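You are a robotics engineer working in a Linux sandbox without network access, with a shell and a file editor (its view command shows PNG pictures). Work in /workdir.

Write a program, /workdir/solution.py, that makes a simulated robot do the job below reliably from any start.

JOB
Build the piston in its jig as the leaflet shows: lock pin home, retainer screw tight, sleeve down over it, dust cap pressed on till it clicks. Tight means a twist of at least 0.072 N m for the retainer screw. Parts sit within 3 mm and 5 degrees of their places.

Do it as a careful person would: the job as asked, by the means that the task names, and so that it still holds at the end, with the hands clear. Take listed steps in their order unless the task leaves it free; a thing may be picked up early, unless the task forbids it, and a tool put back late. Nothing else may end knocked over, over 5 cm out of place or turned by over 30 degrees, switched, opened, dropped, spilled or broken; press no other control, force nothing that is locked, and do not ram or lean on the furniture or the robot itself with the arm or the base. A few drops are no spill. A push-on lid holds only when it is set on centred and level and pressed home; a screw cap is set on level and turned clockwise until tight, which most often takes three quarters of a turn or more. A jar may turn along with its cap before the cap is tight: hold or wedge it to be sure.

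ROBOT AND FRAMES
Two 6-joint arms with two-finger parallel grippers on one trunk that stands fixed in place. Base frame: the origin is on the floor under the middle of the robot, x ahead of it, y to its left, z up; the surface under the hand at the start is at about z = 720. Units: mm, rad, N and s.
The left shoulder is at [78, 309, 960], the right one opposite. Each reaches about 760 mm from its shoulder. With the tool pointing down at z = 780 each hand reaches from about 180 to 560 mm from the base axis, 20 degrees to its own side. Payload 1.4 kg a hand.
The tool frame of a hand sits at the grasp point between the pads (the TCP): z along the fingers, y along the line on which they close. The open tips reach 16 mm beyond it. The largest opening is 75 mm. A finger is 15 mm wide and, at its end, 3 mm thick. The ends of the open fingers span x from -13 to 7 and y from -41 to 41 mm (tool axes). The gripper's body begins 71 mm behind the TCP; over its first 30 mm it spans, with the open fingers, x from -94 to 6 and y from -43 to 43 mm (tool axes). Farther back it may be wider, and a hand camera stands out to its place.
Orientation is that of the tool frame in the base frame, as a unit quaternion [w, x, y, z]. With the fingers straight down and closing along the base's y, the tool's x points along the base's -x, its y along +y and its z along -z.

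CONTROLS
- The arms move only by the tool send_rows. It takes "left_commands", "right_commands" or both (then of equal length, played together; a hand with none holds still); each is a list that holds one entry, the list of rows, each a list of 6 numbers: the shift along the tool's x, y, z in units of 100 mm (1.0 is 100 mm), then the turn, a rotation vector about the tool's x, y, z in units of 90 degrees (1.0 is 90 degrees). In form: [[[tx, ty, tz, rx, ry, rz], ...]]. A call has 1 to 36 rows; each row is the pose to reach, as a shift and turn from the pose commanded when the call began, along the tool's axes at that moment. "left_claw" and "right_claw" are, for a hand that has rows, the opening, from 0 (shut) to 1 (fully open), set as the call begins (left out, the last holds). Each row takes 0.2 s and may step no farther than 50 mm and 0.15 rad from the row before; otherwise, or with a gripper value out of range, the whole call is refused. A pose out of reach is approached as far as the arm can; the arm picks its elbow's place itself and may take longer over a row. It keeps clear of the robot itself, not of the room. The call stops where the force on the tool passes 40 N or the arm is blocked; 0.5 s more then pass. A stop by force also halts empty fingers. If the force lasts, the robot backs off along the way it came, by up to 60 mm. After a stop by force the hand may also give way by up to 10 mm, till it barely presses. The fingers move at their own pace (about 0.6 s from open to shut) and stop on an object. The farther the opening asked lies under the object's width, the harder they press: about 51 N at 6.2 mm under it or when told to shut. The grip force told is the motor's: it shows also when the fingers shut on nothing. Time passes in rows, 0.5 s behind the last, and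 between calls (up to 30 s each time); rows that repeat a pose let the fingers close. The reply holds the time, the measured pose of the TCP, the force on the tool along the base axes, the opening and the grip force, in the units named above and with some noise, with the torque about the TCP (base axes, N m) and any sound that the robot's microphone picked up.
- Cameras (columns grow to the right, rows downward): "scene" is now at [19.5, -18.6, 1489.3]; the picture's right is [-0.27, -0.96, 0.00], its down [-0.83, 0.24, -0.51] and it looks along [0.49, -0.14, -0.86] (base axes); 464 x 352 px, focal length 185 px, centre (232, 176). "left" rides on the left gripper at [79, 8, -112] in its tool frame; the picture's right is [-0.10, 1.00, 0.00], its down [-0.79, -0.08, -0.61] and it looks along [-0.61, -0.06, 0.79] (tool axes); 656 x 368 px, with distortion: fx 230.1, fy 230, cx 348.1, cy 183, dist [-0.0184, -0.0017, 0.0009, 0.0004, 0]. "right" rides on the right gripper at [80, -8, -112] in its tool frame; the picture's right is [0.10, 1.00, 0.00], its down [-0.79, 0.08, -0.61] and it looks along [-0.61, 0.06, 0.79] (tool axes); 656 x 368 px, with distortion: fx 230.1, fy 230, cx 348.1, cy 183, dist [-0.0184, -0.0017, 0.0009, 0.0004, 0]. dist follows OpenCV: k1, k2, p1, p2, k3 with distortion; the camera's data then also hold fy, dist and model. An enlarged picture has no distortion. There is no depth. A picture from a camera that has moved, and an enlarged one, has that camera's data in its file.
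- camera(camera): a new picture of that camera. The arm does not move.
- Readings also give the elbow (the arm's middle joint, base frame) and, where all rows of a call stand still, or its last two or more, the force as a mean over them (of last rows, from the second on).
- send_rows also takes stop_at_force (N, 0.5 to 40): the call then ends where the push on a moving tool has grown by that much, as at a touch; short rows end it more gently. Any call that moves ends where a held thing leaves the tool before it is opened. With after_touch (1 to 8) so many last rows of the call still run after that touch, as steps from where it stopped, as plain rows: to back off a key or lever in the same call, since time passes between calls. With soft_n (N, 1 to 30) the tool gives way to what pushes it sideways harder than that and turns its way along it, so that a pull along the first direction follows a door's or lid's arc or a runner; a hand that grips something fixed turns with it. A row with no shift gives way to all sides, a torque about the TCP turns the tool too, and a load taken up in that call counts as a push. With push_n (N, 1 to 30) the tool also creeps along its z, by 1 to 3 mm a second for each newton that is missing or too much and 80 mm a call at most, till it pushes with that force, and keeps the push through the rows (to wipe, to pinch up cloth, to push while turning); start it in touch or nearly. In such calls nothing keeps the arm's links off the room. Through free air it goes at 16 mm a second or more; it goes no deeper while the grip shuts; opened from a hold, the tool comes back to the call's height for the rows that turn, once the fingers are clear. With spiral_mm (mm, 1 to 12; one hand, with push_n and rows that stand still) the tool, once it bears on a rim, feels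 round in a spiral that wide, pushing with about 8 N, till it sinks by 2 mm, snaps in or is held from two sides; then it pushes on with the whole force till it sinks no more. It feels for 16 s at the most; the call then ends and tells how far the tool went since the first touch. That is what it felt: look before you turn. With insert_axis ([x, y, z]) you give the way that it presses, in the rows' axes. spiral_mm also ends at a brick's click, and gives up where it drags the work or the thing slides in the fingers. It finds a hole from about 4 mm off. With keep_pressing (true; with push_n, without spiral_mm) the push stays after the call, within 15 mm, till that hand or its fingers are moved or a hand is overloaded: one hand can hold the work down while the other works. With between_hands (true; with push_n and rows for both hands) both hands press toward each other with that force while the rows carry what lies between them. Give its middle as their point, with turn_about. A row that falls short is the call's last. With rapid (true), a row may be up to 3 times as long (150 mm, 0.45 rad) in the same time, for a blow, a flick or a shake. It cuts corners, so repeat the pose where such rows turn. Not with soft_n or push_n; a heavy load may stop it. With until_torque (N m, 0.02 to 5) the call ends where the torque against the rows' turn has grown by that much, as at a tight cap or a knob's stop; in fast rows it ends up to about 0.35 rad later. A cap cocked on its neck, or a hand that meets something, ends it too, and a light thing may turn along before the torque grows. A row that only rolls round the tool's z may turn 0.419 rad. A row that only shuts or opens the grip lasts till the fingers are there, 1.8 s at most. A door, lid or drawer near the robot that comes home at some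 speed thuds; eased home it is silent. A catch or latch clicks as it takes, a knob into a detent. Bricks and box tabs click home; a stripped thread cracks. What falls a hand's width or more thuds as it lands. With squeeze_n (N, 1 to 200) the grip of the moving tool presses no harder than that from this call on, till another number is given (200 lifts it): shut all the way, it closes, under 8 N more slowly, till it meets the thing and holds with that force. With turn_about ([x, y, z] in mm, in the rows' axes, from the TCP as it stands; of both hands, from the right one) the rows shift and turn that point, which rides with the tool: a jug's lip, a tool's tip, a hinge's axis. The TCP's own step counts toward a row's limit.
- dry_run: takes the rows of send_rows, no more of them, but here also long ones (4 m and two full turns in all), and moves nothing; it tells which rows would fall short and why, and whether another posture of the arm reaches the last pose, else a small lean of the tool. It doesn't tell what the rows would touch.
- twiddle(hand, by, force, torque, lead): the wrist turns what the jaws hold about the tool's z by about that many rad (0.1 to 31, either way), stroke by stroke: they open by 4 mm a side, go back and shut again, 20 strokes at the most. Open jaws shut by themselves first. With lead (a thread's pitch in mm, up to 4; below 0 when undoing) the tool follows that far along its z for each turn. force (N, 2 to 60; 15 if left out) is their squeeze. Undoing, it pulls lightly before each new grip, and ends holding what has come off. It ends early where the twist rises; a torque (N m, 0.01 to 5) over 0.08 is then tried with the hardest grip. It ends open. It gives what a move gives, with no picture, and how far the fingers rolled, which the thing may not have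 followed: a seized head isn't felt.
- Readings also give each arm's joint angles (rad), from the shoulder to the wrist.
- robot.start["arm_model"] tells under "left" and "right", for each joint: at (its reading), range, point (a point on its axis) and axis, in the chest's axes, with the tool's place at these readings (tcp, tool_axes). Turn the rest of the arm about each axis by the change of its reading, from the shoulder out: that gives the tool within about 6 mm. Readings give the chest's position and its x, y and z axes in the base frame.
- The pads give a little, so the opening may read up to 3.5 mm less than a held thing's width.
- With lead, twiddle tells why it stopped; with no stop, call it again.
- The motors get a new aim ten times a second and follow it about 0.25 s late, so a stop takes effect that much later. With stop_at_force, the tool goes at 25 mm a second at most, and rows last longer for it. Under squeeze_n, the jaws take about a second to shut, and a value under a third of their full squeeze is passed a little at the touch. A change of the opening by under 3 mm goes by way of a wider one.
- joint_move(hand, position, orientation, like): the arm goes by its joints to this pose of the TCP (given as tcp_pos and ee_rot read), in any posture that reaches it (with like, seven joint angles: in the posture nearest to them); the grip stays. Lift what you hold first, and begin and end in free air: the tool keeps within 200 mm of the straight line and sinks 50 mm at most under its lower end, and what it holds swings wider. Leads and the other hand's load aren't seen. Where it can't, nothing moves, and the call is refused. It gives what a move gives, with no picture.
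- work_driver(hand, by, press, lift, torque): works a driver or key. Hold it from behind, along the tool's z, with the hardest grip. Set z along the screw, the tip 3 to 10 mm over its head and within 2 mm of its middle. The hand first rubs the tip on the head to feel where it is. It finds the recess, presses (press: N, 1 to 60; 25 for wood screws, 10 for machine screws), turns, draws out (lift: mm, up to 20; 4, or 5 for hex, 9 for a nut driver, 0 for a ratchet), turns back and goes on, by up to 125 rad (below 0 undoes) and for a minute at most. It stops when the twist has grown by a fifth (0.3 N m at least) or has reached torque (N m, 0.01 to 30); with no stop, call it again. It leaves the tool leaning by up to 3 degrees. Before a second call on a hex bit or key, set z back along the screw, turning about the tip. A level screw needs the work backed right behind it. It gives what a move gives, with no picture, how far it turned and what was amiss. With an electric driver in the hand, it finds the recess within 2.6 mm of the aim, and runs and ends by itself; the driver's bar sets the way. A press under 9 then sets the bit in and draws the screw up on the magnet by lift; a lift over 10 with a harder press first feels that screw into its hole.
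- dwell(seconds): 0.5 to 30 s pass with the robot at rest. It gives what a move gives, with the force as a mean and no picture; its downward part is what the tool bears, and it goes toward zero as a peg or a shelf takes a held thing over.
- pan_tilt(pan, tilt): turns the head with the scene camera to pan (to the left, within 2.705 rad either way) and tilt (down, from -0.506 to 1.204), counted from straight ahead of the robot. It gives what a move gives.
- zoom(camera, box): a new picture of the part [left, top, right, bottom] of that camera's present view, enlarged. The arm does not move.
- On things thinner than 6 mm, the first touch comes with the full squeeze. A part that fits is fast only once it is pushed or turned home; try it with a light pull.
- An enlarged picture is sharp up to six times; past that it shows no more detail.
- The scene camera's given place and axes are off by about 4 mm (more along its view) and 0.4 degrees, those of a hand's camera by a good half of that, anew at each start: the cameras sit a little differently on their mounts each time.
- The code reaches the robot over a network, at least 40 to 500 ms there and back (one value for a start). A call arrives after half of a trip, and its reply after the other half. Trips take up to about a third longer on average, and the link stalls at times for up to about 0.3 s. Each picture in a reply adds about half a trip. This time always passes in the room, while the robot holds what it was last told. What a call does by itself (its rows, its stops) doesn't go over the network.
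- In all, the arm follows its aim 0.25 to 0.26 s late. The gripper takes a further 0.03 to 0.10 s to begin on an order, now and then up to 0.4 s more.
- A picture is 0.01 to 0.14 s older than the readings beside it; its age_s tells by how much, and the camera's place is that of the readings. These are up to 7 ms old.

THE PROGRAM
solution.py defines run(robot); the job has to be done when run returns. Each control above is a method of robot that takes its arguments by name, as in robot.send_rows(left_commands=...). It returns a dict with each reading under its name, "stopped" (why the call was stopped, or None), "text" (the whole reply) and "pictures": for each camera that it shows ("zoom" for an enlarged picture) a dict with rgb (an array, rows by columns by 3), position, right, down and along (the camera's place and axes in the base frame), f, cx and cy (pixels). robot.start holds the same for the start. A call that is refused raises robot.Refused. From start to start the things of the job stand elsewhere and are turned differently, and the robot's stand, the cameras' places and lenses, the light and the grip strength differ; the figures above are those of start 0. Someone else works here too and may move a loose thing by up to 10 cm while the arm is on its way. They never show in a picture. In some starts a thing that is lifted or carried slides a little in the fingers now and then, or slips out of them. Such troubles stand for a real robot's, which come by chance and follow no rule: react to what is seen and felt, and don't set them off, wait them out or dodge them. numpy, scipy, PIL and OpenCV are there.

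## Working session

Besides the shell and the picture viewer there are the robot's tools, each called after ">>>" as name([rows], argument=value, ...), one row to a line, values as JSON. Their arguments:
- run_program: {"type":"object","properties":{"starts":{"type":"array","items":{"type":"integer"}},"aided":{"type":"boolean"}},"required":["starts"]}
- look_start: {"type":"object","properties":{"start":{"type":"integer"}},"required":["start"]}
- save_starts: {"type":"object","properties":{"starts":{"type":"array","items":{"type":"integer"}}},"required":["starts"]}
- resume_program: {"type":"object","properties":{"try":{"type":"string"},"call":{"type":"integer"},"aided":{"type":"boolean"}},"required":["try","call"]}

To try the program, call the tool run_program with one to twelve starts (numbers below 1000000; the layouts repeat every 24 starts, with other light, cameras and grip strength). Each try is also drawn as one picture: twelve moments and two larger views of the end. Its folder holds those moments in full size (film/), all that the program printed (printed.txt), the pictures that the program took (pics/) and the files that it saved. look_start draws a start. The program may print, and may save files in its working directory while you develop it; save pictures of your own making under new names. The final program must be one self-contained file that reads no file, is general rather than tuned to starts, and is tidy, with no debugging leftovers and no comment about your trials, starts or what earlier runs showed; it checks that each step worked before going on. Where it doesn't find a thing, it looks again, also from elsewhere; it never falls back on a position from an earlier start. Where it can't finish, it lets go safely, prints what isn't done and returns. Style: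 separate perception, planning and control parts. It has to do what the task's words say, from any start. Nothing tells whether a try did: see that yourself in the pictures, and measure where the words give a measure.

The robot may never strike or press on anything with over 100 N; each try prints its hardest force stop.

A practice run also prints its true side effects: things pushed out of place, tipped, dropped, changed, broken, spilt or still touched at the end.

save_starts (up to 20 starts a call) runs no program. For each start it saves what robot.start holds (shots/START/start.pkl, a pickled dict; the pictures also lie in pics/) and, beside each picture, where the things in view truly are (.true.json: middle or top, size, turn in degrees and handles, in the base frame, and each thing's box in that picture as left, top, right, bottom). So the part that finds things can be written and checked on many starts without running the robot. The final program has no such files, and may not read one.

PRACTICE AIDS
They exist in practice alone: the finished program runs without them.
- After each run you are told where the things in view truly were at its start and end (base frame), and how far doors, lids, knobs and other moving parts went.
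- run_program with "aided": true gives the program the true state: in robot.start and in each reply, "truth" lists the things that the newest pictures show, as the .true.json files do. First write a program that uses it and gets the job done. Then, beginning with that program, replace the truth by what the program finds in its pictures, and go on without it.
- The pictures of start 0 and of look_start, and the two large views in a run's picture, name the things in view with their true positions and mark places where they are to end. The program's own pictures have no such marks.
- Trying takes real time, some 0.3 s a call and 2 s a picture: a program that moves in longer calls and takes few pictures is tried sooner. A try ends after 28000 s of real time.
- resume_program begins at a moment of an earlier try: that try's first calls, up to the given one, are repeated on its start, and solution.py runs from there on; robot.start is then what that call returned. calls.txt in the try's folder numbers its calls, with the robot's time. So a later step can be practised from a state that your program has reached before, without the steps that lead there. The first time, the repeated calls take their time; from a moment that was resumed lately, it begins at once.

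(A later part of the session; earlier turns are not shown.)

```bash
cd /workdir; cat src/23_parts.py dev/harness.py dev/e3.py
```

```text
PLATES = 11.5


class Kind:
    """What is known beforehand of a thing: its shape, its telling colour and the ways it can lie.

    It is laid out in one of its rests, and a fall may leave it in one of its upsets. A flat thing that has come to lie
    upside down tips upright when it is let go in the pose toppling.
    """

    def __init__(self, shape, colour, rests=(HERE,), upsets=(), turns=1, least=0.3, flat=False):
        self.shape, self.colour, self.rests, self.upsets, self.turns, self.least = shape, colour, rests, upsets, turns, least
        self.middle = (shape.skin.min(0) + shape.skin.max(0)) / 2
        self.radius = norm(shape.skin - self.middle, axis=1).max()
        on_table = [rest for rest in [*rests, *upsets] if self.lowest(rest) < 2]
        self.stable = on_table[:2 + len(upsets)]
        self.fallen = [*rests, *upsets, *(shift(PLATES * Z) @ rest for rest in on_table)]
        self.toppling = [shift(51.5 * Z) @ spin(Y, 74 * DEG) @ shift(-self.middle)] * flat

    def lowest(self, T):
        return place(T, self.shape.skin)[..., 2].min(-1)

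    def lying(self, rest, spot, headings):
        """Poses of the thing in that rest, with its middle over the spot."""
        middle = place(rest, self.middle) * [1, 1, 0]
        return shift([spot[0], spot[1], TABLE]) @ spin(Z, np.asarray(headings, float)) @ shift(-middle) @ rest

    def headings(self, rest):
        """The headings that have to be tried to find it in that rest; turns is its symmetry, 0 for a round thing."""
        if abs(rest[2, 2]) < 0.99:
            return np.arange(24) * np.pi / 12
        return np.arange(-180, 180, 8 * self.turns) * DEG / self.turns if self.turns else np.zeros(1)


def on_side(height, rise, roll=0.0):
    return shift(height * Z) @ spin(Y, (90 - rise) * DEG) @ spin(Z, roll * DEG)


def upside_down(height):
    return shift(height * Z) @ DOWN


KINDS = {
    "jig": Kind(jig_shape(), "orange", least=0.4),
    "stand": Kind(stand_shape(), "dark", turns=2),
    "driver": Kind(driver_shape(), "yellow", [shift(18 * Z)], turns=2, least=0.2),
    "board": Kind(board_shape(), "white", turns=2),
    "fork": Kind(fork_shape(), "dark", turns=4),
    "rest": Kind(rest_shape(), "dark", turns=2),
    "cap": Kind(cap_shape(), "red", upsets=[upside_down(19)], turns=0, flat=True),
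    "sleeve": Kind(sleeve_shape(), "dark", upsets=[on_side(27.8, 2.1), upside_down(52.2)], turns=0, least=0.22),
    "seal": Kind(seal_shape(), "brown", [shift(22 * Z), HERE], [upside_down(6.9)], turns=0, flat=True),
    "retainer": Kind(retainer_shape(), "grey", [shift(21 * Z), HERE], [upside_down(7.8)], turns=0, flat=True),
    "pin": Kind(pin_shape(), "red", [on_side(11.2, -6)], turns=0, least=0.2),
    "rod": Kind(rod_shape(), "metal", [on_side(23.5, 4.5, 90), on_side(22.8, 15), on_side(23.2, 9, 45),
                                       on_side(23.2, 9, -45)], turns=2, least=0.2),
    "screw": Kind(screw_shape(), "metal", [shift(11.7 * Z)], [on_side(4.35, 10)], turns=0, least=0.15),
}


CORNERS = np.array([[-5.8, 0, 16], [6.6, 0, 16]])


def by_corner(low, tilts=range(-20, 51, 5), depth=6.2):
    """Grasps from above on an upright round thing, with the fingers' lowest corner at the height low."""
    tilts = np.array(tilts) * DEG
    aside = np.maximum(0.5, depth * (1 - abs(tilts) / (45 * DEG))) * np.where(tilts < 0, 1, -1)
    corner = CORNERS[(tilts >= 0).astype(int)]
    return shift(np.outer(aside, X) + low * Z) @ leaning(0, tilts) @ shift(-corner)


def when_upset(name, height, low, headings=(0,)):
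    """Grasps from above on a round thing that lies upset, over a height of its own axis and turned from that axis."""
    upset = KINDS[name].upsets[0]
    grasps = np.vstack([spin(Z, heading * DEG) @ by_corner(low, range(-35, 51, 5)) for heading in headings])
    return inv(upset) @ shift(place(upset, height * Z) * [1, 1, 0]) @ grasps


def by_pad(height, pad, tilts):
    """Grasps that put a point of the pads on the thing's axis at that height."""
    return shift(height * Z) @ leaning(0, np.array(tilts) * DEG) @ shift(-np.array(pad, float))


def by_ends(height, away):
    """Grasps with the jaws along the thing's axis and the fingertips so far away from it."""
    return shift(height * Z) @ spin(X, np.array([-90, 90]) * DEG) @ shift([-0.4, 0, -16 - away])


def by_tips(height, facing):
    """Poses of shut fingers whose foremost corner bears on the middle of a thing's end."""
    tilt, roll = grid(np.arange(0, 61, 10) * DEG, np.arange(0, 360, 30) * DEG)
    turned = spin(Y, tilt) @ spin(Z, roll)
    corners = np.array(list(itertools.product((-5.3, 6.1), (-2, 2), [16])))
    weights = np.exp(2 * place(turned, corners)[..., 2])
    return shift(height * Z) @ facing @ turned @ shift(-weights @ corners / weights.sum(1, keepdims=True))


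class Hold:
    """One way to hold a part: the tool's poses in the part's frame, turned about its axis; alike ones share a key.

    Across a slim place the jaws may come askew, since they turn the part straight as they shut. Where the fingers
    stand out beyond the part, they have to let go of it early.
    """

    def __init__(self, width, grasps, turns=range(0, 360, 10), round_part=True, seats=True, leeway=3.0, early=0.0):
        self.width, self.seats, self.leeway, self.early = width, seats, leeway, early
        self.slim = width < 15 and not seats
        index, turns = grid(np.arange(len(grasps)), np.array(turns))
        self.grasps = spin(Z, turns * DEG) @ grasps[index]
        self.alike = index * 360 + (0 if round_part else turns % 180)

    def least_alike(self, cost):
        """For each grasp, the least cost among the grasps that differ from it only by the part's symmetry."""
        least = np.empty_like(cost)
        for key in np.unique(self.alike):
            least[..., self.alike == key] = cost[..., self.alike == key].min(-1, keepdims=True)
        return least


class Part:
    """How a thing is held, and how it goes into its seat on the thing named on.

    tip is the point that goes in first, entry how far before the seat that happens, short how far before the seat
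    the fingers let go, tolerance how exactly the tip has to be aimed (mm, degrees), and force how hard it may be pushed.
    ledge is the height over the seat of what lies under the fingertips, back the place of the end that is pushed,
    and home how near to its seat the part has to come.
    """

    def __init__(self, name, holds, on, seat, tip, entry, short=0.0, tolerance=(0.55, 1.4), force=4.0, squeeze=200,
                 ledge=-99.0, back=None, home=1.2):
        self.name, self.holds, self.on, self.seat = name, holds, on, seat
        self.tip, self.entry, self.short, self.tolerance = tip * Z, entry, short, np.multiply(tolerance, [1, DEG])
        self.force, self.squeeze, self.ledge, self.home = force, squeeze, ledge, home
        self.slack = 1.5 + entry / 30
        self.inward = Z if tip > 0 else -Z
        self.shown = (back or 0.0) * Z
        self.push = back and Hold(0.0, by_tips(back, HERE if tip > 0 else DOWN), range(0, 360, 20))

    def before(self, seat, distance):
        return seat @ shift(-distance * self.inward)

    def let_go_at(self, grip):
        """How far before the seat the fingers have to let go, with the part held like that."""
        return max(self.short, self.ledge + 0.5 - place(inv(grip), CORNERS)[:, 2].min())


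ALL_ROUND = range(-180, 180, 10)
SIDEWAYS = [*range(-140, -44, 10), *range(49, 141, 7)]
ROD_HOLDS = [Hold(47.1, by_pad(3.5, (1, 0, 9), [*range(-130, -39, 10), *range(0, 137, 8)]), round_part=False),
             Hold(12.2, by_pad(-46.4, (0, 0, 4), ALL_ROUND), (90, 270), False, False),
             Hold(39.2, by_pad(-46.4, (0.5, 0, 11), ALL_ROUND), (0, 180), False, False),
             Hold(7.1, by_ends(3.55, 12), round_part=False, seats=False)]
PIN_HOLDS = [Hold(22.5, by_pad(-13.5, (0.5, 0, 10.5), SIDEWAYS)), Hold(23.3, by_ends(-11.65, 5.8), seats=False),
             Hold(10.3, by_pad(16, (0.5, 0, 11.5), SIDEWAYS), seats=False)]
SEAL_HOLDS = [Hold(48.6, by_corner(1.0), leeway=1.7), Hold(48.6, when_upset("seal", 0, 1.5), seats=False, leeway=1.7)]
RETAINER_HOLDS = [Hold(44.2, by_corner(3.7), leeway=1.3), Hold(44.2, when_upset("retainer", 0, 1.5), seats=False, leeway=1.7)]
SCREW_HOLDS = [Hold(8.8, by_corner(-4.0), leeway=1.6, early=1.0),
               Hold(8.8, when_upset("screw", 1.8, 1.0, (0, 180)), leeway=1.4, early=4.0),
               Hold(4.9, when_upset("screw", -6.8, 0.7, (0, 180)), seats=False, leeway=1.4),
               Hold(15.3, when_upset("screw", -3.7, 0.7, (90, 270)), seats=False, leeway=1.4)]
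SLEEVE_HOLDS = [Hold(59.2, by_corner(38.0)), Hold(56.6, when_upset("sleeve", 27, 18.0, (0, 180)), seats=False)]
CAP_HOLDS = [Hold(21.8, by_corner(9.0), leeway=2.0), Hold(59.8, when_upset("cap", 0, 7.0), seats=False)]
TURNING = by_corner(0.0, range(5, 56, 5), 5.0)
PARTS = {part.name: part for part in (
    Part("rod", ROD_HOLDS, "jig", shift(80 * Z), -66.0, 66.0, short=8.0, tolerance=(0.8, 0.9), force=8, ledge=2.0),
    Part("pin", PIN_HOLDS, "jig", shift([-30.84, 0, 33.5]) @ ALONG_X, 57.0, 57.0, short=22.0, tolerance=(0.65, 1.4),
         force=6, back=-23.3),
    Part("seal", SEAL_HOLDS, "rod", shift(7.0 * Z), 0.0, 4.9, squeeze=25),
    Part("retainer", RETAINER_HOLDS, "seal", shift(2.35 * Z), 0.0, 4.55, squeeze=25, ledge=4.55),
    Part("screw", SCREW_HOLDS, "retainer", shift(7.8 * Z), -11.4, 11.4, short=6.0, tolerance=(0.7, 2.0), squeeze=25,
         ledge=0.0),
    Part("sleeve", SLEEVE_HOLDS, "seal", shift(-29.3 * Z), 0.0, 36.4, tolerance=(0.55, 1.0), force=20),
    Part("cap", CAP_HOLDS, "sleeve", shift(47.4 * Z), 0.0, 4.8, short=1.0,
         tolerance=(0.65, 1.5), back=19.0, home=2.5),
)}


class Bench:
    """Where the things are believed to be."""

    def __init__(self):
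        self.poses = {}
        self.mounted = ["jig"]
        self.shapes = {name: kind.shape for name, kind in KINDS.items()}

    def add(self, name, shape, T):
        self.shapes[name], self.poses[name] = shape, T

    def middle(self, name):
        return place(self.poses[name], KINDS[name].middle)

    def seat(self, part):
        return (self.poses[part.on] if part.on in self.mounted else self.seat(PARTS[part.on])) @ part.seat

    def misfit(self, part):
        """How far a part lies before its seat, how far beside the seat's axis, and how much it leans."""
        if part.name not in self.poses:
            return np.full(3, np.inf)
        T = inv(self.seat(part)) @ self.poses[part.name]
        return np.array([-T[:3, 3] @ part.inward, norm(T[:2, 3]), angle_between(T[:3, 2], Z)])

    def has_entered(self, part):
        return (self.misfit(part) < [part.entry - 1, 4.5, 8 * DEG]).all()

    def is_home(self, part):
        return (abs(self.misfit(part)) < [part.home, 4.0, 4 * DEG]).all()

    def mount(self, part):
        """Notes that a part sits level in its seat."""
        seat = self.seat(part)
        T = inv(seat) @ self.poses[part.name]
        self.poses[part.name] = seat @ shift(T[:3, 3] * [1, 1, 0]) @ spin(Z, bearing(T[:3, 0]))
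        self.mounted.append(part.name)

    def shift_stack(self, way):
        for name, T in self.poses.items():
            if name in PARTS and norm((T - self.poses["jig"])[:2, 3]) < 12:
                self.poses[name] = shift(way) @ T

    def things(self, but=()):
        return [(self.shapes[name], T) for name, T in self.poses.items() if name not in but]

    def prisms(self, but=()):
        return [prism.moved(T) for shape, T in self.things(but) for prism in shape.prisms]

    def gaps(self, name, T):
        """How far a thing at T is from the table, and how far from the nearest other thing."""
        points = place(T, np.vstack([self.shapes[name].skin, self.shapes[name].spots]))
        return points[:, 2].min() - TABLE, min(prism.distance(points).min() for prism in self.prisms([name]))

    def turn_board(self):
        """The board looks alike from both ends; what stands on its pedestals tells them apart."""
        for name, x in PEDESTALS.items():
            if name in self.poses and "board" in self.poses:
                if norm(place(inv(self.poses["board"]), self.poses[name][:3, 3]) - [-x, 0, 22]) < 8:
                    self.poses["board"] = self.poses["board"] @ spin(Z, np.pi)
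# ---- dev harness ----
import pickle,os,time,traceback,re
from PIL import Image
np.set_printoptions(precision=2,suppress=True,linewidth=170)
CAP=2600
import builtins
LOGF=[None]
def print(*a,**k):
    k.pop('flush',None); k.pop('file',None)
    if LOGF[0] is None: return builtins.print(*a,**k)
    builtins.print(*a,file=LOGF[0],flush=True,**k)
    t=' '.join(str(x) for x in a)
    if re.match(r'(rod|pin|seal|retainer|screw|sleeve|cap): |FAILED|MOUNTED|TIME UP|While|Traceback',t): builtins.print('[%d]'%PX.n,t[:150],flush=True)
class TimeUp(BaseException): pass
class Proxy:
    def __init__(s,robot): s.r=robot; s.start=robot.start; s.n=0; s.Refused=robot.Refused; s.truth={}; s.clock=0
    def __getattr__(s,k):
        if k.startswith('__'): raise AttributeError(k)
        def f(**a):
            out=getattr(s.r,k)(**a); s.n+=1; s.clock=out.get('clock',s.clock); s.last=out
            for t in out.get('truth') or []:
                o=s.truth.get(t['name']); s.truth[t['name']]=t
                if o and 'driver' in t['name'] and {k:v for k,v in o.items() if k!='box'}!={k:v for k,v in t.items() if k!='box'}: print('   [reply %d] DRIVER'%s.n,{k:v for k,v in t.items() if k!='box'})
            if out.get('stopped') or out.get('heard') or 'out of reach' in out.get('text',''): print('   [reply %d]'%s.n,str(out.get('stopped'))[:110],'heard',out.get('heard'),'out of reach' in out.get('text',''),flush=True)
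            if s.clock>CAP: raise TimeUp()
            return out
        return f
def plain(o,memo):
    if isinstance(o,Proxy): return ('proxy',)
    if isinstance(o,View): return ('view',o.rgb,o.focal,o.centre+.5,o.pose)
    for n,k in KINDS.items():
        if o is k.shape: return ('shape',n)
    if isinstance(o,dict): return ('dict',{k:plain(v,memo) for k,v in o.items()})
    if isinstance(o,(list,tuple)): return ('list' if isinstance(o,list) else 'tuple',[plain(v,memo) for v in o])
    if type(o).__name__ in globals() and hasattr(o,'__dict__') and type(o).__name__!='Rotation':
        if id(o) in memo: return ('ref',id(o))
        memo[id(o)]=1; return ('obj',type(o).__name__,id(o),plain(vars(o),memo))
    return ('raw',o)
def unplain(p,memo,proxy):
    k=p[0]
    if k=='proxy': return proxy
    if k=='view': return View(*p[1:])
    if k=='shape': return KINDS[p[1]].shape
    if k=='dict': return {a:unplain(b,memo,proxy) for a,b in p[1].items()}
    if k in('list','tuple'): return (list if k=='list' else tuple)(unplain(v,memo,proxy) for v in p[1])
    if k=='ref': return memo[p[1]]
    if k=='obj':
        o=memo[p[2]]=object.__new__(globals()[p[1]]); vars(o).update(unplain(p[3],memo,proxy)); return o
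    return p[1]
def save(label,job):
    pickle.dump((PX.n,plain(job,{})),open('ck_%s.pkl'%label,'wb')); print('== checkpoint',label,'call',PX.n,'t %.0f cpu %.0f'%(PX.clock,time.process_time()))
def restore(path):
    PX.n,p=pickle.load(open(path,'rb')); return unplain(p,{},PX)
def proxy(robot):
    global PX; PX=Proxy(robot); return PX
NV=[0]
def keep(view,things,label):
    NV[0]+=1; os.makedirs('v',exist_ok=True)
    pickle.dump(dict(rgb=view.rgb,f=view.focal,c=view.centre+.5,pose=view.pose,screens=plain(view.screens,{}),things=plain(list(things),{})),open('v/%03d_c%d_%s.pkl'%(NV[0],PX.n,label),'wb'))
_Fit=Fit.__init__
def wrap_method(cls,name,after):
    f=getattr(cls,name)
    def g(*a,**k):
        r=f(*a,**k); after(r,*a,**k); return r
    setattr(cls,name,g)
def sd(info):
    return np.sqrt(np.diag(np.linalg.inv(info+1e-6*np.eye(6))))*np.repeat([1,1/DEG],3)
def show(T): return untwist(T)*np.repeat([1,1/DEG],3)
def log(*a): print('[%d %.0fs]'%(PX.n,PX.clock),*a,flush=True)
def before_method(cls,name,before):
    f=getattr(cls,name)
    def g(*a,**k):
        before(*a,**k); return f(*a,**k)
    setattr(cls,name,g)
LOOKS=[]
def instrument(views=True):
    wrap_method(Eyes,'look',lambda v,e,arm,*a: LOOKS.append((v,arm.side)))
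    def flush(e,names,label,last=4):
        if views:
            for v,side in LOOKS[-last:]:
                th=[(e.bench.shapes[n],e.bench.poses[n]) for n in names if n in e.bench.poses]+[(e.bench.shapes[a.load],a.tool@a.grip) for a in e.arms if a.load]
                keep(v,th,label+'_'+side[0])
        LOOKS.clear()
    globals()['flush']=flush
    f0=Eyes.examine; s0=settle_on; SC=[]
    def so(*a,**k):
        r=s0(*a,**k); SC.append(round(r.score,2) if r else None); return r
    globals()['settle_on']=so
    def examine(e,arm,name,**a):
        T=e.bench.poses[name]; t=arm.tool; SC.clear(); r=f0(e,arm,name,**a); U=e.bench.poses[name]
        log('examine',name,arm.side,a or '',r and round(r.score,2),'at',e.bench.middle(name),U[:3,2],'moved',place(U,KINDS[name].middle)-place(T,KINDS[name].middle),'turn',rotation_vector(U[:3,:3]@T[:3,:3].T)/DEG,'dz %.1f'%(arm.tool-t)[2,3],'scores',np.array(SC))
        LOOKS[-1][0].pose=arm.camera; flush(e,[name],('st_' if a else 'ex_')+name,1); return r
    Eyes.examine=examine
    def ins(r,e,arms,part):
        log('inspect',part.name,'score %.2f edges %.2f worst %.2f col %.2f'%(r.score,r.edges,r.worst,r.colour),show(inv(e.bench.seat(part))@r.pose),'misfit',e.bench.misfit(part)*[1,1,1/DEG]); flush(e,['jig',part.name],'done_'+part.name)
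    wrap_method(Eyes,'gauge_stack',lambda r,e,arms: flush(e,['retainer'],'gauge',1))
    r0=Eyes.refine
    def refine(e,arm,name):
        T=e.bench.poses[name]; t=arm.tool; r=r0(e,arm,name); U=e.bench.poses[name]
        log('refine',name,'score %.2f seen %.2f'%(r.score,r.seen),'moved',place(U,KINDS[name].middle)-place(T,KINDS[name].middle),'turn',rotation_vector(U[:3,:3]@T[:3,:3].T)/DEG,'dz %.1f'%(arm.tool-t)[2,3])
        LOOKS[-1][0].pose=arm.camera; flush(e,[name],'rf_'+name,1); return r
    Eyes.refine=refine
    TW={}
    def tf(r,arm,p,ways):
        mz=(arm.moment+np.cross(-arm.tool[:3,:3]@p/1000,arm.force))[2]; TW.update(mz=mz,tw=-2*r-mz,w=arm.width,end=place(arm.tool,p))
    wrap_method(Arm,'twist_felt',tf)
    def tn(r,t,stroke):
        log('stroke',len(stroke),'met',r and round(r,3),*(['Mz %.3f tw %.3f w %.1f'%(TW['mz'],TW['tw'],TW['w']),'end',TW['end']-[*t.axis[:2],t.seat[2,3]]] if TW else []),'seat',t.seat[:2,3]-t.axis[:2]); TW.clear()
    wrap_method(Tightening,'turn',tn)
    wrap_method(Eyes,'likely_poses',lambda r,e,v,n: (log('likely',n,[place(T,KINDS[n].middle).round().tolist() for T in r[:5]]),keep(v,[(e.bench.shapes[n],T) for T in r[:3]],'likely_'+n)))
    wrap_method(Eyes,'pick_out',lambda r,e,v,n: PX.clock>20 and (log('pick_out',n,*([e.bench.middle(n).round(),e.bench.poses[n][:3,2]] if n in e.bench.poses else [None])),keep(v,[(e.bench.shapes[n],e.bench.poses[n])] if n in e.bench.poses else [],'search_'+n)))
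    wrap_method(Eyes,'survey',lambda r,e: log('survey',{n:e.bench.middle(n).round().tolist() for n in KINDS if n in e.bench.poses}))
    wrap_method(GraspPlanner,'choose_stroke',lambda r,g,*a: log('choose_stroke',r[0].side,len(r[1]),'tilt %d'%round(np.arccos(-r[1][0][2,2])/DEG)))
    wrap_method(Eyes,'inspect',ins)
    wrap_method(GraspPlanner,'choose_push',lambda m,g,part,seat: log('push',m.arm.side,'cost %.1f'%m.cost,'z',(seat@m.grasp)[:3,2],'y',(seat@m.grasp)[:3,1],'lever',g.leverage((seat@m.grasp)[None],seat)))
    def fl(fit,e,arm,views,*a):
        log('  load',arm.load,len(views),'edges',np.array([Fit.judge(v,e.bench.shapes[arm.load],fit.pose)[0] for v in views]),'change',show(fit.pose@inv(arm.tool@arm.grip))[3:],place(fit.pose,PARTS[arm.load].tip)-place(arm.tool@arm.grip,PARTS[arm.load].tip),'w %.1f'%arm.width)
    wrap_method(Eyes,'fit_load',fl)
    wrap_method(Eyes,'fit_seated',lambda fit,e,name,views,*a,**k: log('  seated',name,'edges',np.array([Fit.judge(v,e.bench.shapes[name],fit.pose)[0] for v in views]),'at',place(inv(e.bench.poses['jig']),fit.pose[:3,3]),'axis',(fit.pose[:3,2]@e.bench.poses['jig'][:3,:3])/DEG))
    wrap_method(Eyes,'register',lambda fit,e,arm,v: log('  reg',arm.side,'%.2f'%fit.edges,show(inv(e.bench.poses['jig'])@fit.pose)))
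    wrap_method(Eyes,'check_grip',lambda r,e,arm: flush(e,[],'grip_'+arm.load,1))
    def me(r,e,arm,obs,part):
        flush(e,['jig',part.on],'me_'+part.name); T=inv(e.bench.seat(part))@arm.tool@arm.grip
        log('measure',part.name,'tip',place(T,part.tip)-part.tip,'axis',T[:2,2]/DEG,'spin %.1f'%(bearing(T[:3,0])/DEG))
    wrap_method(Eyes,'measure',me)
    wrap_method(Arm,'line_up',lambda r,arm,T,p,way,gap,tol,*a: log('line_up',r,'lead',arm.lead_joint(p,way)[0],'miss',arm.miss(T,p,way,gap,tol)[0]))
    wrap_method(Arm,'advance',lambda r,arm,T,p,way,*a,**k: log('advance',a,'off',place(arm.tool,p)-place(T,p),'rot',rotation_vector(arm.tool[:3,:3]@T[:3,:3].T)/DEG))
    wrap_method(Arm,'line',lambda r,arm,T,*a,**k: log('line',arm.side[0],'off',(arm.tool-T)[:3,3],'rot',rotation_vector(arm.tool[:3,:3]@T[:3,:3].T)/DEG))
    wrap_method(Arm,'set_jaws',lambda r,arm,o,**k: log('jaws',arm.side[0],o,'->',arm.width))
    def ch(m,g,part):
        part=m.part; r=(m,m.seats); d=lambda T:'tilt %d slope %d'%(np.arccos(-T[2,2])/DEG*np.sign(-T[2,0]),abs(np.arcsin(T[2,1]))/DEG)
        log('choose',part.name,m.arm.side,'hold',part.holds.index(m.hold),'seat' if r[1] else 'TOPPLE' if m.topples else 'LAY','cost %.1f'%m.cost,'spare %d skew %d'%(m.opening-m.hold.width,m.skew/DEG),d(m.tool_on(g.bench.poses[part.name])),'|',d(m.goal@m.grasp))
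    wrap_method(GraspPlanner,'choose',ch)
    wrap_method(Arm,'lean',lambda r,arm,T,p,F,*a,**k: log('  lean F %.1f'%norm(F),'off',place(arm.tool,p)-place(T,p),'rot',rotation_vector(arm.tool[:3,:3]@T[:3,:3].T)/DEG,'read',arm.force))
    wrap_method(Arm,'feed',lambda r,arm,T,p,way,*a,**k: log('feed',r,'left %.1f'%arm.behind(T,p,way)))
    def nl(arm,goal,ways):
        import sys
        with open('lag.txt','a') as f: f.write(' '.join([arm.side,sys._getframe(2).f_code.co_name]+['%.5f'%x for x in np.r_[arm.q,arm.aim,ways,goal-arm.posture,arm.droop,arm.band]])+'\n')
    before_method(Arm,'note_lag',nl)
START=int(os.getcwd().split('start')[-1]) if 'start' in os.getcwd() else -1
def dev_run(robot,ck=None,only=None):
    LOGF[0]=open('log.txt','w'); px=proxy(robot); job=Job(px)
    if ck:
        c=restore(ck); job.cell=c; job.bench=c.bench; job.eyes=c.eyes; job.handling=Handling(c)
    instrument(); t0=time.time()
    try:
        if not ck: job.cell.wake(); save('woken',job.cell)
        for part in PARTS.values():
            if part.name in job.bench.mounted or only and part.name not in only: continue
            try: job.mount(part)
            except job.troubles as t:
                print('FAILED',part.name,t); break
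            save(part.name,job.cell); print('== real %.0f'%(time.time()-t0))
        job.withdraw()
    except TimeUp: print('TIME UP')
    except Exception: print(traceback.format_exc()); builtins.print(traceback.format_exc()[-900:])
    print('MOUNTED',job.bench.mounted,'t %.0f'%PX.clock)
def run(robot):
    dev_run(robot)
```

```bash
cd /workdir; cat src/30_vision.py; cat dev/t36.py
```

```text
# ======================================================================================================
# Perception
# ======================================================================================================

# colour: typical RGB, spread of the hue, spread of the brightness (both on a log scale)
COLOURS = {
    "mat": ((51, 83, 63), 0.09, 0.8),
    "orange": ((135, 72, 40), 0.2, 0.6),
    "blue": ((52, 60, 78), 0.12, 0.7),
    "red": ((145, 25, 30), 0.3, 0.7),
    "brown": ((72, 48, 30), 0.15, 0.6),
    "yellow": ((165, 125, 12), 0.3, 0.7),
    "white": ((165, 163, 160), 0.1, 0.3),
    "grey": ((120, 121, 121), 0.1, 0.45),
    "dark": ((44, 46, 46), 0.1, 0.5),
}
WAYS = 12
CHANNEL = {name: WAYS + i for i, name in enumerate([*COLOURS, "metal"])}


def log_colour(rgb):
    level = np.log(np.asarray(rgb, np.float32) + 25)
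    brightness = level.mean(-1, keepdims=True)
    return brightness, level - brightness


def likeness(rgb, colour):
    """How much each pixel looks like that colour, from 0 to 1."""
    if colour == "metal":
        return 1 - likeness(rgb, "mat") - np.minimum(likeness(rgb, "red"), 1 - likeness(rgb, "mat"))
    typical, hue_spread, spread = COLOURS[colour]
    (brightness, hue), (level, shade) = log_colour(rgb), log_colour(typical)
    return np.exp(-0.5 * (((hue - shade) ** 2).sum(-1) / hue_spread ** 2 + ((brightness - level)[..., 0] / spread) ** 2))


class View:
    """An undistorted picture and the pose of its camera (x right, y down, z ahead).

    screens are the things that may stand in the way, and dull marks the pixels that are of no interest to a search.
    """

    def __init__(self, rgb, focal, centre, pose):
        self.rgb, self.focal, self.centre, self.pose = rgb, focal, np.array(centre) - 0.5, pose
        self.size = np.array(rgb.shape[1::-1])
        brightness, hue = log_colour(cv2.GaussianBlur(rgb.astype(np.float32), (0, 0), 0.9))
        self.image = np.ascontiguousarray(brightness + 2 * hue)
        self.screens, self.dull = [], np.zeros(rgb.shape[:2], np.uint8)
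        self.maps = {}

    @property
    def eye(self):
        return self.pose[:3, 3]

    def pixels(self, local):
        return self.centre + self.focal * local[..., :2] / np.maximum(local[..., 2:], 1)

    def project(self, points):
        return self.pixels((points - self.eye) @ self.pose[:3, :3])

    def inside(self, uv, border=2):
        return ((uv > border) & (uv < self.size - 1 - border)).all(-1)

    def depth(self, points):
        return (points - self.eye) @ self.pose[:3, 2]

    def ray(self, uv):
        flat = (np.asarray(uv, float) - self.centre) / self.focal
        return unit(flat @ self.pose[:3, :2].T + self.pose[:3, 2])

    def at_height(self, uv, z):
        ray = self.ray(uv)
        return self.eye + ray * (z - self.eye[2]) / np.minimum(ray[..., 2:], -0.02)

    def around(self, point, radius):
        """The part of the picture that shows a ball; None if it is out of sight."""
        uv, half = self.project(point), radius * self.focal / max(self.depth(point), radius)
        low, high = np.maximum(uv - half, 0).astype(int), np.minimum(uv + half, self.size).astype(int)
        if self.depth(point) < 30 or (high - low).min() < 16:
            return None
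        window = np.s_[low[1]:high[1], low[0]:high[0]]
        part = View(self.rgb[window], self.focal, self.centre + 0.5 - low, self.pose)
        part.dull = self.dull[window]
        part.screens = [(shape, T) for shape, T in self.screens if part.silhouette([(shape, T)], 4).any()]
        return part

    def screened(self, points, but=None):
        hidden = np.zeros(len(points), bool)
        for shape, T in self.screens:
            if shape is not but:
                back = inv(T)
                hidden |= shape.hides(place(back, self.eye), place(back, points))
        return hidden

    def silhouette(self, things, scale=1):
        mask = np.zeros(np.round(self.size[::-1] / scale).astype(int), np.uint8)
        for shape, T in things:
            for hull in shape.hulls:
                corners = place(T, hull.corners)
                if self.depth(corners).min() > 5:
                    outline = np.clip(self.project(corners) / scale, -9999, 9999).round().astype(np.int32)
                    cv2.fillConvexPoly(mask, cv2.convexHull(outline), 1)
        return mask

    def outline(self, shape, T):
        """The edge points of a shape that face the camera: point, pixel, normal, weight, and whether in sight."""
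        M = inv(self.pose) @ T
        eye = inv(M)[:3, 3]
        rows = shape.edges(eye)
        local = place(M, rows[:, :3])
        uv = self.pixels(local)
        run = self.pixels(local + 0.1 * rows[:, 3:6] @ M[:3, :3].T) - uv
        keep = (rows[:, 6] > 0) & (local[:, 2] > 20) & (norm(run, axis=1) * local[:, 2] / self.focal > 0.02)
        keep &= ~shape.hides(eye, rows[:, :3])
        points, uv = rows[keep, :3], uv[keep]
        in_sight = self.inside(uv) & ~self.screened(place(T, points), shape)
        return points, uv, unit(run[keep, ::-1]) * [-1, 1], rows[keep, 6], in_sight

    def spots(self, shape, T):
        """The pixels and colours of the coloured surfaces that are in sight."""
        points = place(T, shape.spots)
        uv = self.project(points)
        keep = ~shape.hides(place(inv(T), self.eye), shape.spots) & self.inside(uv) & ~self.screened(points, shape)
        return uv[keep], np.array(shape.spot_colours, str)[keep]

    def seek(self, uv, normals, reach):
        """For each pixel: how far along its normal the likeliest edge lies, and how strong it is."""
        steps = np.arange(-np.ceil(reach) - 2, np.ceil(reach) + 2.1, 0.5)
        profile = 0
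        for aside in (-1.5, 0, 1.5):
            at = (uv + aside * normals[:, ::-1] * [1, -1])[:, None] + steps[:, None] * normals[:, None]
            profile += cv2.remap(self.image, at.astype(np.float32), None, cv2.INTER_LINEAR, None, cv2.BORDER_REPLICATE)
        slope = norm(profile[:, 2:] - profile[:, :-2], axis=2) / 3
        before, middle, after, steps = slope[:, :-2], slope[:, 1:-1], slope[:, 2:], steps[2:-2]
        merit = np.sqrt(np.minimum(middle, 0.25)) * np.exp(-(steps / reach) ** 2) * (middle >= after) * (middle > before)
        best = np.arange(len(uv)), merit.argmax(1)
        a, b, c = before[best], middle[best], after[best]
        between_steps = np.clip(0.5 * (a - c) / np.minimum(a - 2 * b + c, -1e-9), -0.5, 0.5)
        return steps[best[1]] + 0.5 * between_steps, b * (merit[best] > 0)

    def evidence(self, scale):
        """Coarse maps, one for edges of each direction and one for each colour."""
        if scale not in self.maps:
            size = tuple(np.round(self.size / scale).astype(int))
            image, rgb, dull = (cv2.resize(a, size, interpolation=cv2.INTER_AREA) for a in (self.image, self.rgb, self.dull))
            gx, gy = cv2.Sobel(image, -1, 1, 0) / 8, cv2.Sobel(image, -1, 0, 1) / 8
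            xx, yy, xy = (gx * gx).sum(2), (gy * gy).sum(2), (gx * gy).sum(2)
            maps = []
            for a in np.arange(WAYS) * np.pi / WAYS:
                across = np.maximum(np.cos(a) ** 2 * xx + np.sin(a) ** 2 * yy + np.sin(2 * a) * xy, 0)
                clean = np.maximum(np.sqrt(across) - np.sqrt(np.maximum(xx + yy - across, 0)), 0)
                maps.append(cv2.dilate(np.float32(clean / (clean + 0.04)), np.ones((2, 2), np.uint8)))
            self.maps[scale] = np.float32((maps + [likeness(rgb, colour) for colour in CHANNEL]) * (1 - 0.8 * dull))
        return self.maps[scale]


def grown(mask, pixels):
    return cv2.dilate(np.uint8(mask), np.ones((2 * pixels + 1,) * 2))


def slide(view, shape, poses, reach, level=False):
    """Slides each pose across the picture by up to reach mm to where it matches best; the best come first.

    With level, a pose keeps its height.
    """
    middle = shape.skin.mean(0)
    density = view.focal / max(np.median(view.depth(place(poses, middle))), 30)
    scale = int(np.clip(round(density * shape.gap * 0.8), 1, 8))
    span = int(np.ceil(min(reach * density / scale, 60)))
    pad = 2 * span + 1
    maps = np.pad(view.evidence(scale), ((0, 0), (pad, pad), (pad, pad)), constant_values=0.15)
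    windows = np.lib.stride_tricks.sliding_window_view(maps, (pad, pad), (1, 2))
    found = []
    for T in poses:
        _, uv, normals, weights, in_sight = view.outline(shape, T)
        spots, colours = view.spots(shape, T)
        if in_sight.sum() < 10:
            continue
        unseen = weights[~in_sight].sum() / weights.sum()
        some = np.flatnonzero(in_sight)[::1 + in_sight.sum() // 160]
        channels = np.r_[np.round(bearing(normals[some]) * WAYS / np.pi) % WAYS, [CHANNEL[c] for c in colours]]
        shares = np.r_[weights[some] / weights[some].sum(), np.full(len(spots), 0.35 / max(len(spots), 1))]
        cells = np.round((np.vstack([uv[some], spots]) + 0.5) / scale).astype(int) + span + 1
        scores = np.tensordot(shares.astype(np.float32), windows[channels.astype(int), cells[:, 1], cells[:, 0]], 1)
        centre = place(T, middle)
        pixel = view.project(centre) + (np.array(np.unravel_index(scores.argmax(), scores.shape)[::-1]) - span) * scale
        goal = view.at_height(pixel, centre[2]) if level else view.eye + view.ray(pixel) * norm(centre - view.eye)
        found.append((scores.max() * (1 - 0.4 * unseen), shift(goal - centre) @ T))
    return [T for _, T in sorted(found, key=lambda item: -item[0])]


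def belief(T, shifts, turns, middle=(0, 0, 0), axes=HERE):
    """What is known of a pose, as the information on its twist, from its spreads along and about the given axes."""
    to_axes = adjoint(frame(axes[:3, :3].T @ T[:3, :3]) @ shift(-np.asarray(middle)))
    return to_axes.T @ np.diag(np.r_[shifts * np.ones(3), turns * np.ones(3)] ** -2.0) @ to_axes


NEAR, WIDE = (8, 6, 4, 3, 2.5, 2), (14, 11, 8, 6, 4, 3, 2.5, 2)


class Fit:
    """A shape drawn onto the edges of one or more views: its pose, how well it matches, and how sure that is."""

    def __init__(self, views, shape, T, prior, reaches=NEAR, anchor=None):
        self.anchor = T if anchor is None else anchor
        self.information = np.zeros((6, 6))
        for reach in reaches:
            matches = [m for m in (self.match(view, shape, T, reach) for view in views) if m]
            for _ in range(2):
                terms = [self.normal_equations(T, reach, *m) for m in matches]
                self.information = sum((t[0] for t in terms), np.zeros((6, 6)))
                pull = sum(t[1] for t in terms) - prior @ untwist(inv(self.anchor) @ T)
                T = T @ twist(np.linalg.solve(self.information + prior, pull))
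        self.pose = T
        verdicts = np.array([self.judge(view, shape, T) for view in views])
        (self.edges, self.colour, self.seen, self.extent), self.worst = verdicts.mean(0), verdicts[:, 0].min()
        self.score = self.edges * (0.4 + 0.6 * self.colour) * (0.6 + 0.4 * self.seen)

    @staticmethod
    def match(view, shape, T, reach):
        points, uv, normals, weights, ok = view.outline(shape, T)
        if ok.sum() >= 5:
            offsets, strength = view.seek(uv[ok], normals[ok], reach)
            weights = weights[ok] * strength / (strength + 0.04)
            return view, points[ok], uv[ok] + offsets[:, None] * normals[ok], normals[ok], weights

    @staticmethod
    def normal_equations(T, reach, view, points, pixels, normals, weights):
        M = inv(view.pose) @ T
        local = place(M, points)
        miss = ((pixels - view.pixels(local)) * normals).sum(1)
        lever = np.c_[normals, -(normals * local[:, :2]).sum(1) / local[:, 2]] * view.focal / local[:, 2:] @ M[:3, :3]
        J = np.c_[lever, np.cross(points, lever)]
        weights = 0.25 * weights / (1 + (miss / (0.35 * reach)) ** 2) ** 2
        return J.T @ (J * weights[:, None]), J.T @ (weights * miss)

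    @staticmethod
    def judge(view, shape, T):
        """The shares of edges that are there, of colours that are right, and of the outline that is in sight.

        Last comes the length (mm) of the edges found, less a part of those missed; edges that show as one count once.
        """
        _, uv, normals, weights, ok = view.outline(shape, T)
        if ok.sum() < 10:
            return 0, 0, 0, 0
        uv, normals, density = uv[ok], normals[ok], view.focal / max(view.depth(T[:3, 3]), 30)
        offsets, strength = view.seek(uv, normals, 2.5)
        found = strength / (strength + 0.02) * np.exp(-0.5 * (offsets / np.clip(0.2 * density, 0.7, 1.5)) ** 2)
        apart = uv[:, None] - uv
        crowd = np.exp(-((apart * normals[:, None]).sum(2) / 2.5) ** 2 - np.pi * (apart ** 2).sum(2) / (2 * shape.gap * density) ** 2)
        extent = 2 * shape.gap * np.sum((found - 0.3 * np.minimum(weights[ok], 1)) / crowd.sum(1))
        spots, colours = view.spots(shape, T)
        rgb = view.rgb[tuple(spots.round().astype(int).T[::-1])]
        right = [np.minimum(1, 2 * likeness(rgb[colours == c], c)).sum() for c in set(colours)]
        return np.average(found, weights=weights[ok]), (sum(right) + 0.5) / (len(spots) + 1), weights[ok].sum() / weights.sum(), extent


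def merits(fits):
    """For rival fits of one thing: a pose that hides most of its edges must not win by that."""
    scores, extents = np.array([(fit.score, fit.extent) for fit in fits]).T
    return scores + 0.2 * extents / max(extents.max(), 1)
"""offline measure/inspect on saved views: t36.py RUN part me|done [calls]"""
from vw import *
import types
def scene(run,fs,part):
    vs=[loadv(f) for f in fs]; views=[v for v,_ in vs]; sc=views[-1].screens
    b=Bench(); hands=[]; extra=[]
    inv_sh={id(k.shape):n for n,k in KINDS.items()}
    for sh,T in sc:
        n=inv_sh.get(id(sh))
        if n: b.poses[n]=T
        else: extra.append((sh,T))
    names=list(PARTS); b.mounted=['jig']+names[:names.index(part.name)]
    e=object.__new__(Eyes); e.bench=b; e.arms=[]
    return e,b,views,extra,vs[-1][1]
def groups(run,pat):
    g={}
    for f in files(run,[pat]): g.setdefault(int(f.split('_c')[-1].split('_')[0]),[]).append(f)
    return {c:fs[1::2] if len(fs)>1 else fs for c,fs in g.items()}
if __name__=='__main__':
  part=PARTS[sys.argv[2]]; mode=sys.argv[3]; calls=[int(x) for x in sys.argv[4:]]; ims=[]
  for run in sys.argv[1].split(','):
    run='030_start'+run if len(run)<3 else run
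    for c,fs in groups(run,f'*_{mode}_{part.name}_*').items():
        if calls and c not in calls: continue
        e,b,views,extra,old=scene(run,fs,part); seat0=b.seat(part)
        if mode=='me':
            T=b.poses.pop(part.name); tool=min((H for _,H in extra[-2:]),key=lambda H:norm(H[:3,3]-T[:3,3]))
            arm=types.SimpleNamespace(load=part.name,tool=tool,grip=inv(tool)@T)
            e.screens=lambda:b.things()+extra+[(KINDS[part.name].shape,T)]
            st=e.follow_stack(part.on,views); fit=e.fit_load(arm,views,1.5,0.04)
        else:
            T=b.poses[part.name]; e.screens=lambda:b.things()+extra
            st=e.follow_stack(part.on,views); fit=e.fit_at_seat(part,views)
        seat=b.seat(part); U=inv(seat)@fit.pose; O=inv(seat)@old[-1][1]; P=inv(seat)@T
        if mode=='done' or calls or angle_between(U[:3,2],O[:3,2])>2*DEG or norm(place(U,part.tip)-place(O,part.tip))>1 or angle_between(U[:3,2],P[:3,2])>6*DEG or norm((seat-seat0)[:3,3])>1.2:
            f=lambda U:'%s %s'%((place(U,part.tip)-part.tip).round(1),(U[:2,2]/DEG).round())
            print(run[-2:],c,'stack',(seat-seat0)[:2,3].round(1),st and '%.2f'%st.edges,'prior',f(P),'old',f(O),'NEW',f(U),'sc %.2f ext %.0f'%(fit.score,fit.extent))
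            for v in views:
                ims.append(draw(v,[(KINDS[part.name].shape,fit.pose)],3,True,pad=30))
  if ims: sheet(ims[:48],cols=8 if len(ims)>24 else 6,size=162 if len(ims)>24 else 215)
```

```bash
cd /workdir; cat src/41_grasps.py
```

```text
def raised(T, height):
    """The tool's pose moved as straight up as it can be without a step toward either jaw."""
    jaws = T[..., :3, 1]
    return shift(height * unit(Z - jaws[..., 2:] * jaws)) @ T


def askew(T, angle):
    """The tool's pose swung about the upright between its fingertips."""
    return swung(T, place(T, 11 * Z), angle)


class Move:
    """A hand's grasp on a part (the tool in the part's frame), and the pose in which it sets the part down."""

    def __init__(self, part, arm, hold, grasp, goal, cost):
        self.part, self.arm, self.hold, self.grasp, self.goal, self.cost = part, arm, hold, grasp, goal, cost
        self.spare, self.skew, self.seats, self.topples = 15, 0.0, False, False

    @property
    def opening(self):
        return min(OPEN, self.hold.width + self.spare)

    def tool_on(self, T):
        """The tool's pose in which the jaws shut on the part at T."""
        return askew(T @ self.grasp, self.skew)


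class GraspPlanner:
    """Chooses hand and grasp so that a part can be both picked up and put where it has to go."""

    LIFT = 30.0
    # how much wider than the part the jaws open, how far askew they come (degrees), and what that costs
    STYLES = ((18, 0, 0), (11, 0, 1.5), (7, 0, 4), (26, 20, 5), (26, -20, 5), (34, 38, 8), (34, -38, 8))

    def __init__(self, planner):
        self.planner, self.bench = planner, planner.bench
        self.failures = []

    def ease(self, arm, poses, level=6.0):
        """How awkward each of the tool's poses is for the arm; infinite out of reach or down on the table."""
        q = arm.kinematics.solve(poses)
        slack = arm.kinematics.slack(q)
        corners = np.array([[80, 0, -115, 1], [-90, 30, -55, 1], [-90, -30, -55, 1]])
        cost = 0.25 / np.maximum(slack, 0.01) + 0.6 * q[..., 4] ** 2 + 0.1 * q[..., 5] ** 2
        cost += level * poses[..., 2, 1] ** 2 + 0.8 * (1 + poses[..., 2, 2])
        for failed, posture in self.failures:
            cost += 2.5 * (failed is arm) * np.exp(-((q - posture) ** 2).sum(-1) / 0.5 ** 2)
        return np.where((slack > 0.08) & ((poses[..., 2, :] @ corners.T).min(-1) > TABLE + 8), cost, np.inf)

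    @staticmethod
    def leverage(poses, seat):
        """How far the soft wrist stands beside the axis of a seat, in units of half the hand's length."""
        return norm(place(inv(seat) @ poses, [-44, 0, -240])[:, :2], axis=1) / 120

    def with_room(self, arm, cost, poses, opening, needed, but=()):
        """Adds to the costs what it takes to be in these poses with the jaws so far open."""
        cost, some = cost.copy(), np.isfinite(cost)
        if some.any():
            q = arm.model.solve(poses[some], 2)
            room = self.planner.clearance(arm, q, opening, NO_BALLS, but, True)
            cost[some] += np.where(room > needed, 2 / np.maximum(room - needed + 1, 1) + self.planner.risk(arm, q, opening), np.inf)
        return cost

    def pick_costs(self, arm, hold, part, T, spare, skew=0.0):
        if skew and not hold.slim:
            return np.full(len(hold.grasps), np.inf)
        poses, opening = askew(T @ hold.grasps, skew), min(OPEN, hold.width + spare)
        cost = self.with_room(arm, self.ease(arm, poses), poses, opening, 0.3)
        cost = self.with_room(arm, cost, poses, hold.width, 0.3, [part.name])
        for lift in (0.3 * self.LIFT, self.LIFT):
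            cost = self.with_room(arm, cost, raised(poses, lift), opening, 0.3)
        some = np.isfinite(cost)
        for lift in (12, 50) * some.any().item():
            eyes = (raised(poses[some], lift) @ arm.model.mount)[:, :3, 3]
            cost[some] += 2.5 * self.planner.things_hide(eyes, place(T, KINDS[part.name].middle), [part.name])
        return cost

    def seat_costs(self, arm, hold, part, seat):
        skin = place(part.before(seat, part.entry + 14), KINDS[part.name].shape.skin)
        if not hold.seats or any(p.distance(skin).min() < 8 for p in self.bench.prisms([part.name, *self.bench.mounted])):
            return np.full(len(hold.grasps), np.inf)
        poses, above = (part.before(seat, distance) @ hold.grasps for distance in (part.short + hold.early, part.entry + 14))
        cost = (self.ease(arm, poses) + self.ease(arm, above)) / 2
        cost += (0.1 + part.force / 16) * self.leverage(poses, seat) ** 2 + hold.early / 2
        cost = self.with_room(arm, cost, poses, hold.width + 10, 2, [part.name])
        return self.with_room(arm, cost, above, hold.width, 6, [part.name])

    def costs(self, method, part, *arguments):
        return {(arm, hold): method(arm, hold, part, *arguments) for arm in self.planner.arms for hold in part.holds}

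    @staticmethod
    def link(part, first, second, goal):
        """The best move with the costs first at the one end and second at the other."""
        moves = []
        for arm, hold in first:
            total = first[arm, hold] + hold.least_alike(second[arm, hold])
            a = total.argmin()
            b = np.where(hold.alike == hold.alike[a], second[arm, hold], np.inf).argmin()
            moves.append(Move(part, arm, hold, hold.grasps[a], goal @ hold.grasps[b] @ inv(hold.grasps[a]), total[a]))
        return min(moves, key=lambda move: move.cost)

    def best_move(self, part):
        """The move that seats a part or, if that is awkward, lays it out better."""
        seat = self.bench.seat(part)
        seats = self.costs(self.seat_costs, part, seat)
        moves = []
        for spare, skew, penalty in self.STYLES:
            if moves and moves[0].cost < penalty + 9:
                break
            picks = self.costs(self.pick_costs, part, self.bench.poses[part.name], spare, skew * DEG)
            new = [self.link(part, picks, seats, seat)]
            new[0].seats = True
            if min([new[0].cost + penalty] + [move.cost for move in moves]) > 9:
                new += self.lay_outs(part, min(spare, 18), picks, seats)
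            for move in new:
                move.spare, move.skew, move.cost = spare, skew * DEG, move.cost + penalty
            moves = sorted(moves + new, key=lambda move: move.cost)
        return moves[0]

    def choose(self, part):
        """The next move toward seating a part; it may take another part out of the way."""
        bench, move = self.bench, self.best_move(part)
        places = np.array([bench.middle(part.name), part.before(bench.seat(part), part.entry)[:3, 3]])
        for other in PARTS.values():
            if move.cost < 13 or other is part or other.name in bench.mounted or other.name not in bench.poses:
                continue
            if norm(places - bench.middle(other.name), axis=1).min() < 170:
                kept = bench.poses.pop(other.name)
                freed = self.best_move(part).cost
                bench.poses[other.name] = kept
                if freed < min(move.cost - 6, 1e3):
                    picks = self.costs(self.pick_costs, other, kept, 15)
                    asides = self.lay_outs(other, 15, picks, picks)
                    if asides:
                        return min(asides, key=lambda aside: aside.cost)
        if not np.isfinite(move.cost):
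            raise Trouble(f"no hand can get at the {part.name}")
        return move

    def choose_push(self, part, seat):
        """The hand, and the pose of its shut fingers on the part, that push it home with the least strain on the wrist."""
        moves, now = [], self.bench.poses[part.name]
        poses = seat @ part.push.grasps
        for arm in self.planner.arms:
            cost = self.ease(arm, poses, 1.0) + 2 * self.leverage(poses, seat) ** 2
            cost[cost > np.sort(cost)[150]] = np.inf
            cost = self.with_room(arm, cost, poses, 0, 6, [part.name])
            cost = self.with_room(arm, cost, part.before(now, 3) @ part.push.grasps, 0, 2)
            cost = self.with_room(arm, cost, part.before(now, 12) @ part.push.grasps, 0, 6)
            moves.append(Move(part, arm, part.push, part.push.grasps[cost.argmin()], seat, cost.min()))
        move = min(moves, key=lambda move: move.cost)
        if not np.isfinite(move.cost):
            raise Trouble(f"no hand can push the {part.name}")
        return move

    def choose_stroke(self, seat, arms, steps):
        """A hand, and its poses along an easy clockwise stroke about the screw, of up to so many steps of 10 degrees."""
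        headings, best = np.arange(180, -181, -10) * DEG, (-np.inf, None, None)
        for arm in arms:
            toward = bearing(seat[:3, 3] - arm.kinematics.base)
            for grasp in TURNING:
                poses = shift(seat[:3, 3]) @ spin(Z, toward + headings) @ grasp
                cost = self.with_room(arm, self.ease(arm, poses), shift(3 * Z) @ poses, 22, 2, ["screw"])
                cost += 3 * angle_between(grasp[:3, 2], -Z)
                for a, b in itertools.combinations(range(len(poses)), 2):
                    if 3 <= b - a <= steps and (b - a) / 2 - cost[a:b + 1].max() > best[0]:
                        best = (b - a) / 2 - cost[a:b + 1].max(), arm, poses[a:b + 1]
        if best[1] is None:
            raise Trouble("no hand can turn the screw")
        return best[1:]

    def free_spots(self, part, count=6):
        """Spots on the table with room for a part and a hand; later parts keep out of the pin's way to the jig."""
        x, y = grid(np.arange(300, 540, 20.0), np.arange(-300, 301, 20.0))
        spots = np.c_[x, y, np.full(len(x), TABLE + 10)]
        prisms = self.bench.prisms([part.name])
        if part.name not in ("rod", "pin"):
            prisms.append(Prism(self.bench.poses["jig"] @ shift(-150 * X), [150, 80, 50]))
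        room = np.min([prism.distance(spots) for prism in prisms], 0) - KINDS[part.name].radius
        merit, chosen = np.where(room > 12, np.minimum(room, 60) - abs(y) / 15 - abs(x - 400) / 8, -np.inf), []
        while len(chosen) < count and np.isfinite(merit).any():
            chosen.append(spots[merit.argmax()])
            merit[norm(spots - chosen[-1], axis=1) < 75] = -np.inf
        return chosen

    def lay_outs(self, part, spare, picks, seats):
        """Moves to free spots, with the cost of going on from there to the seat added."""
        kind, kept = KINDS[part.name], self.bench.poses[part.name]
        picks = {key: cost for key, cost in picks.items() if np.isfinite(cost).any()}
        seats = {key: cost for key, cost in seats.items() if np.isfinite(cost).any()}
        lays = [(rest, rest) for rest in kind.stable] + [(pose, HERE) for pose in kind.toppling if kept[2, 2] < 0]
        lays = np.array([[kind.lying(pose, spot, heading * DEG) for pose in lay] for spot in self.free_spots(part) for lay in lays
                         for heading in range(0, 360, 30 if abs(lay[0][2, 2]) < 0.99 else 360)])
        if not (picks and seats and len(lays)):
            return []

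        def estimate(costs, poses):
            totals = []
            for (arm, hold), cost in costs.items():
                cost = hold.least_alike(cost)
                some = np.isfinite(cost)
                totals.append((self.ease(arm, poses[:, None] @ hold.grasps[some]) + cost[some]).min(1))
            return np.min(totals, 0)

        moves = []
        for T, rest in lays[np.argsort(estimate(picks, lays[:, 0]) + np.minimum(estimate(seats, lays[:, 1]), 30))[:12]]:
            self.bench.poses[part.name] = T
            move = self.link(part, picks, {key: self.pick_costs(*key, part, T, spare) for key in picks}, T)
            if np.isfinite(move.cost):
                self.bench.poses[part.name] = rest
                again = {key: self.pick_costs(*key, part, rest, 18) for key in seats}
                move.cost += min(self.link(part, seats, again, rest).cost, 30)
                move.topples = not np.allclose(T, rest)
                moves.append(move)
            if len(moves) == 3:
                break
        self.bench.poses[part.name] = kept
        return moves

    def letting_go(self, move, goal):
        """The tool's pose that sets a part down at the goal, or as nearly so as it still can after a slide in the fingers."""
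        arm, kind = move.arm, KINDS[move.part.name]
        tools = between(goal @ inv(arm.grip), goal @ move.grasp, 4)
        tools = shift(np.outer(kind.lowest(goal) - kind.lowest(tools @ arm.grip), Z)) @ tools
        room = np.minimum(self.planner.clearance(arm, arm.model.solve(tools), extra=NO_BALLS, alone=True), 0)
        return shift(min(-room.max(), 8) * Z) @ tools[room.argmax()]
```

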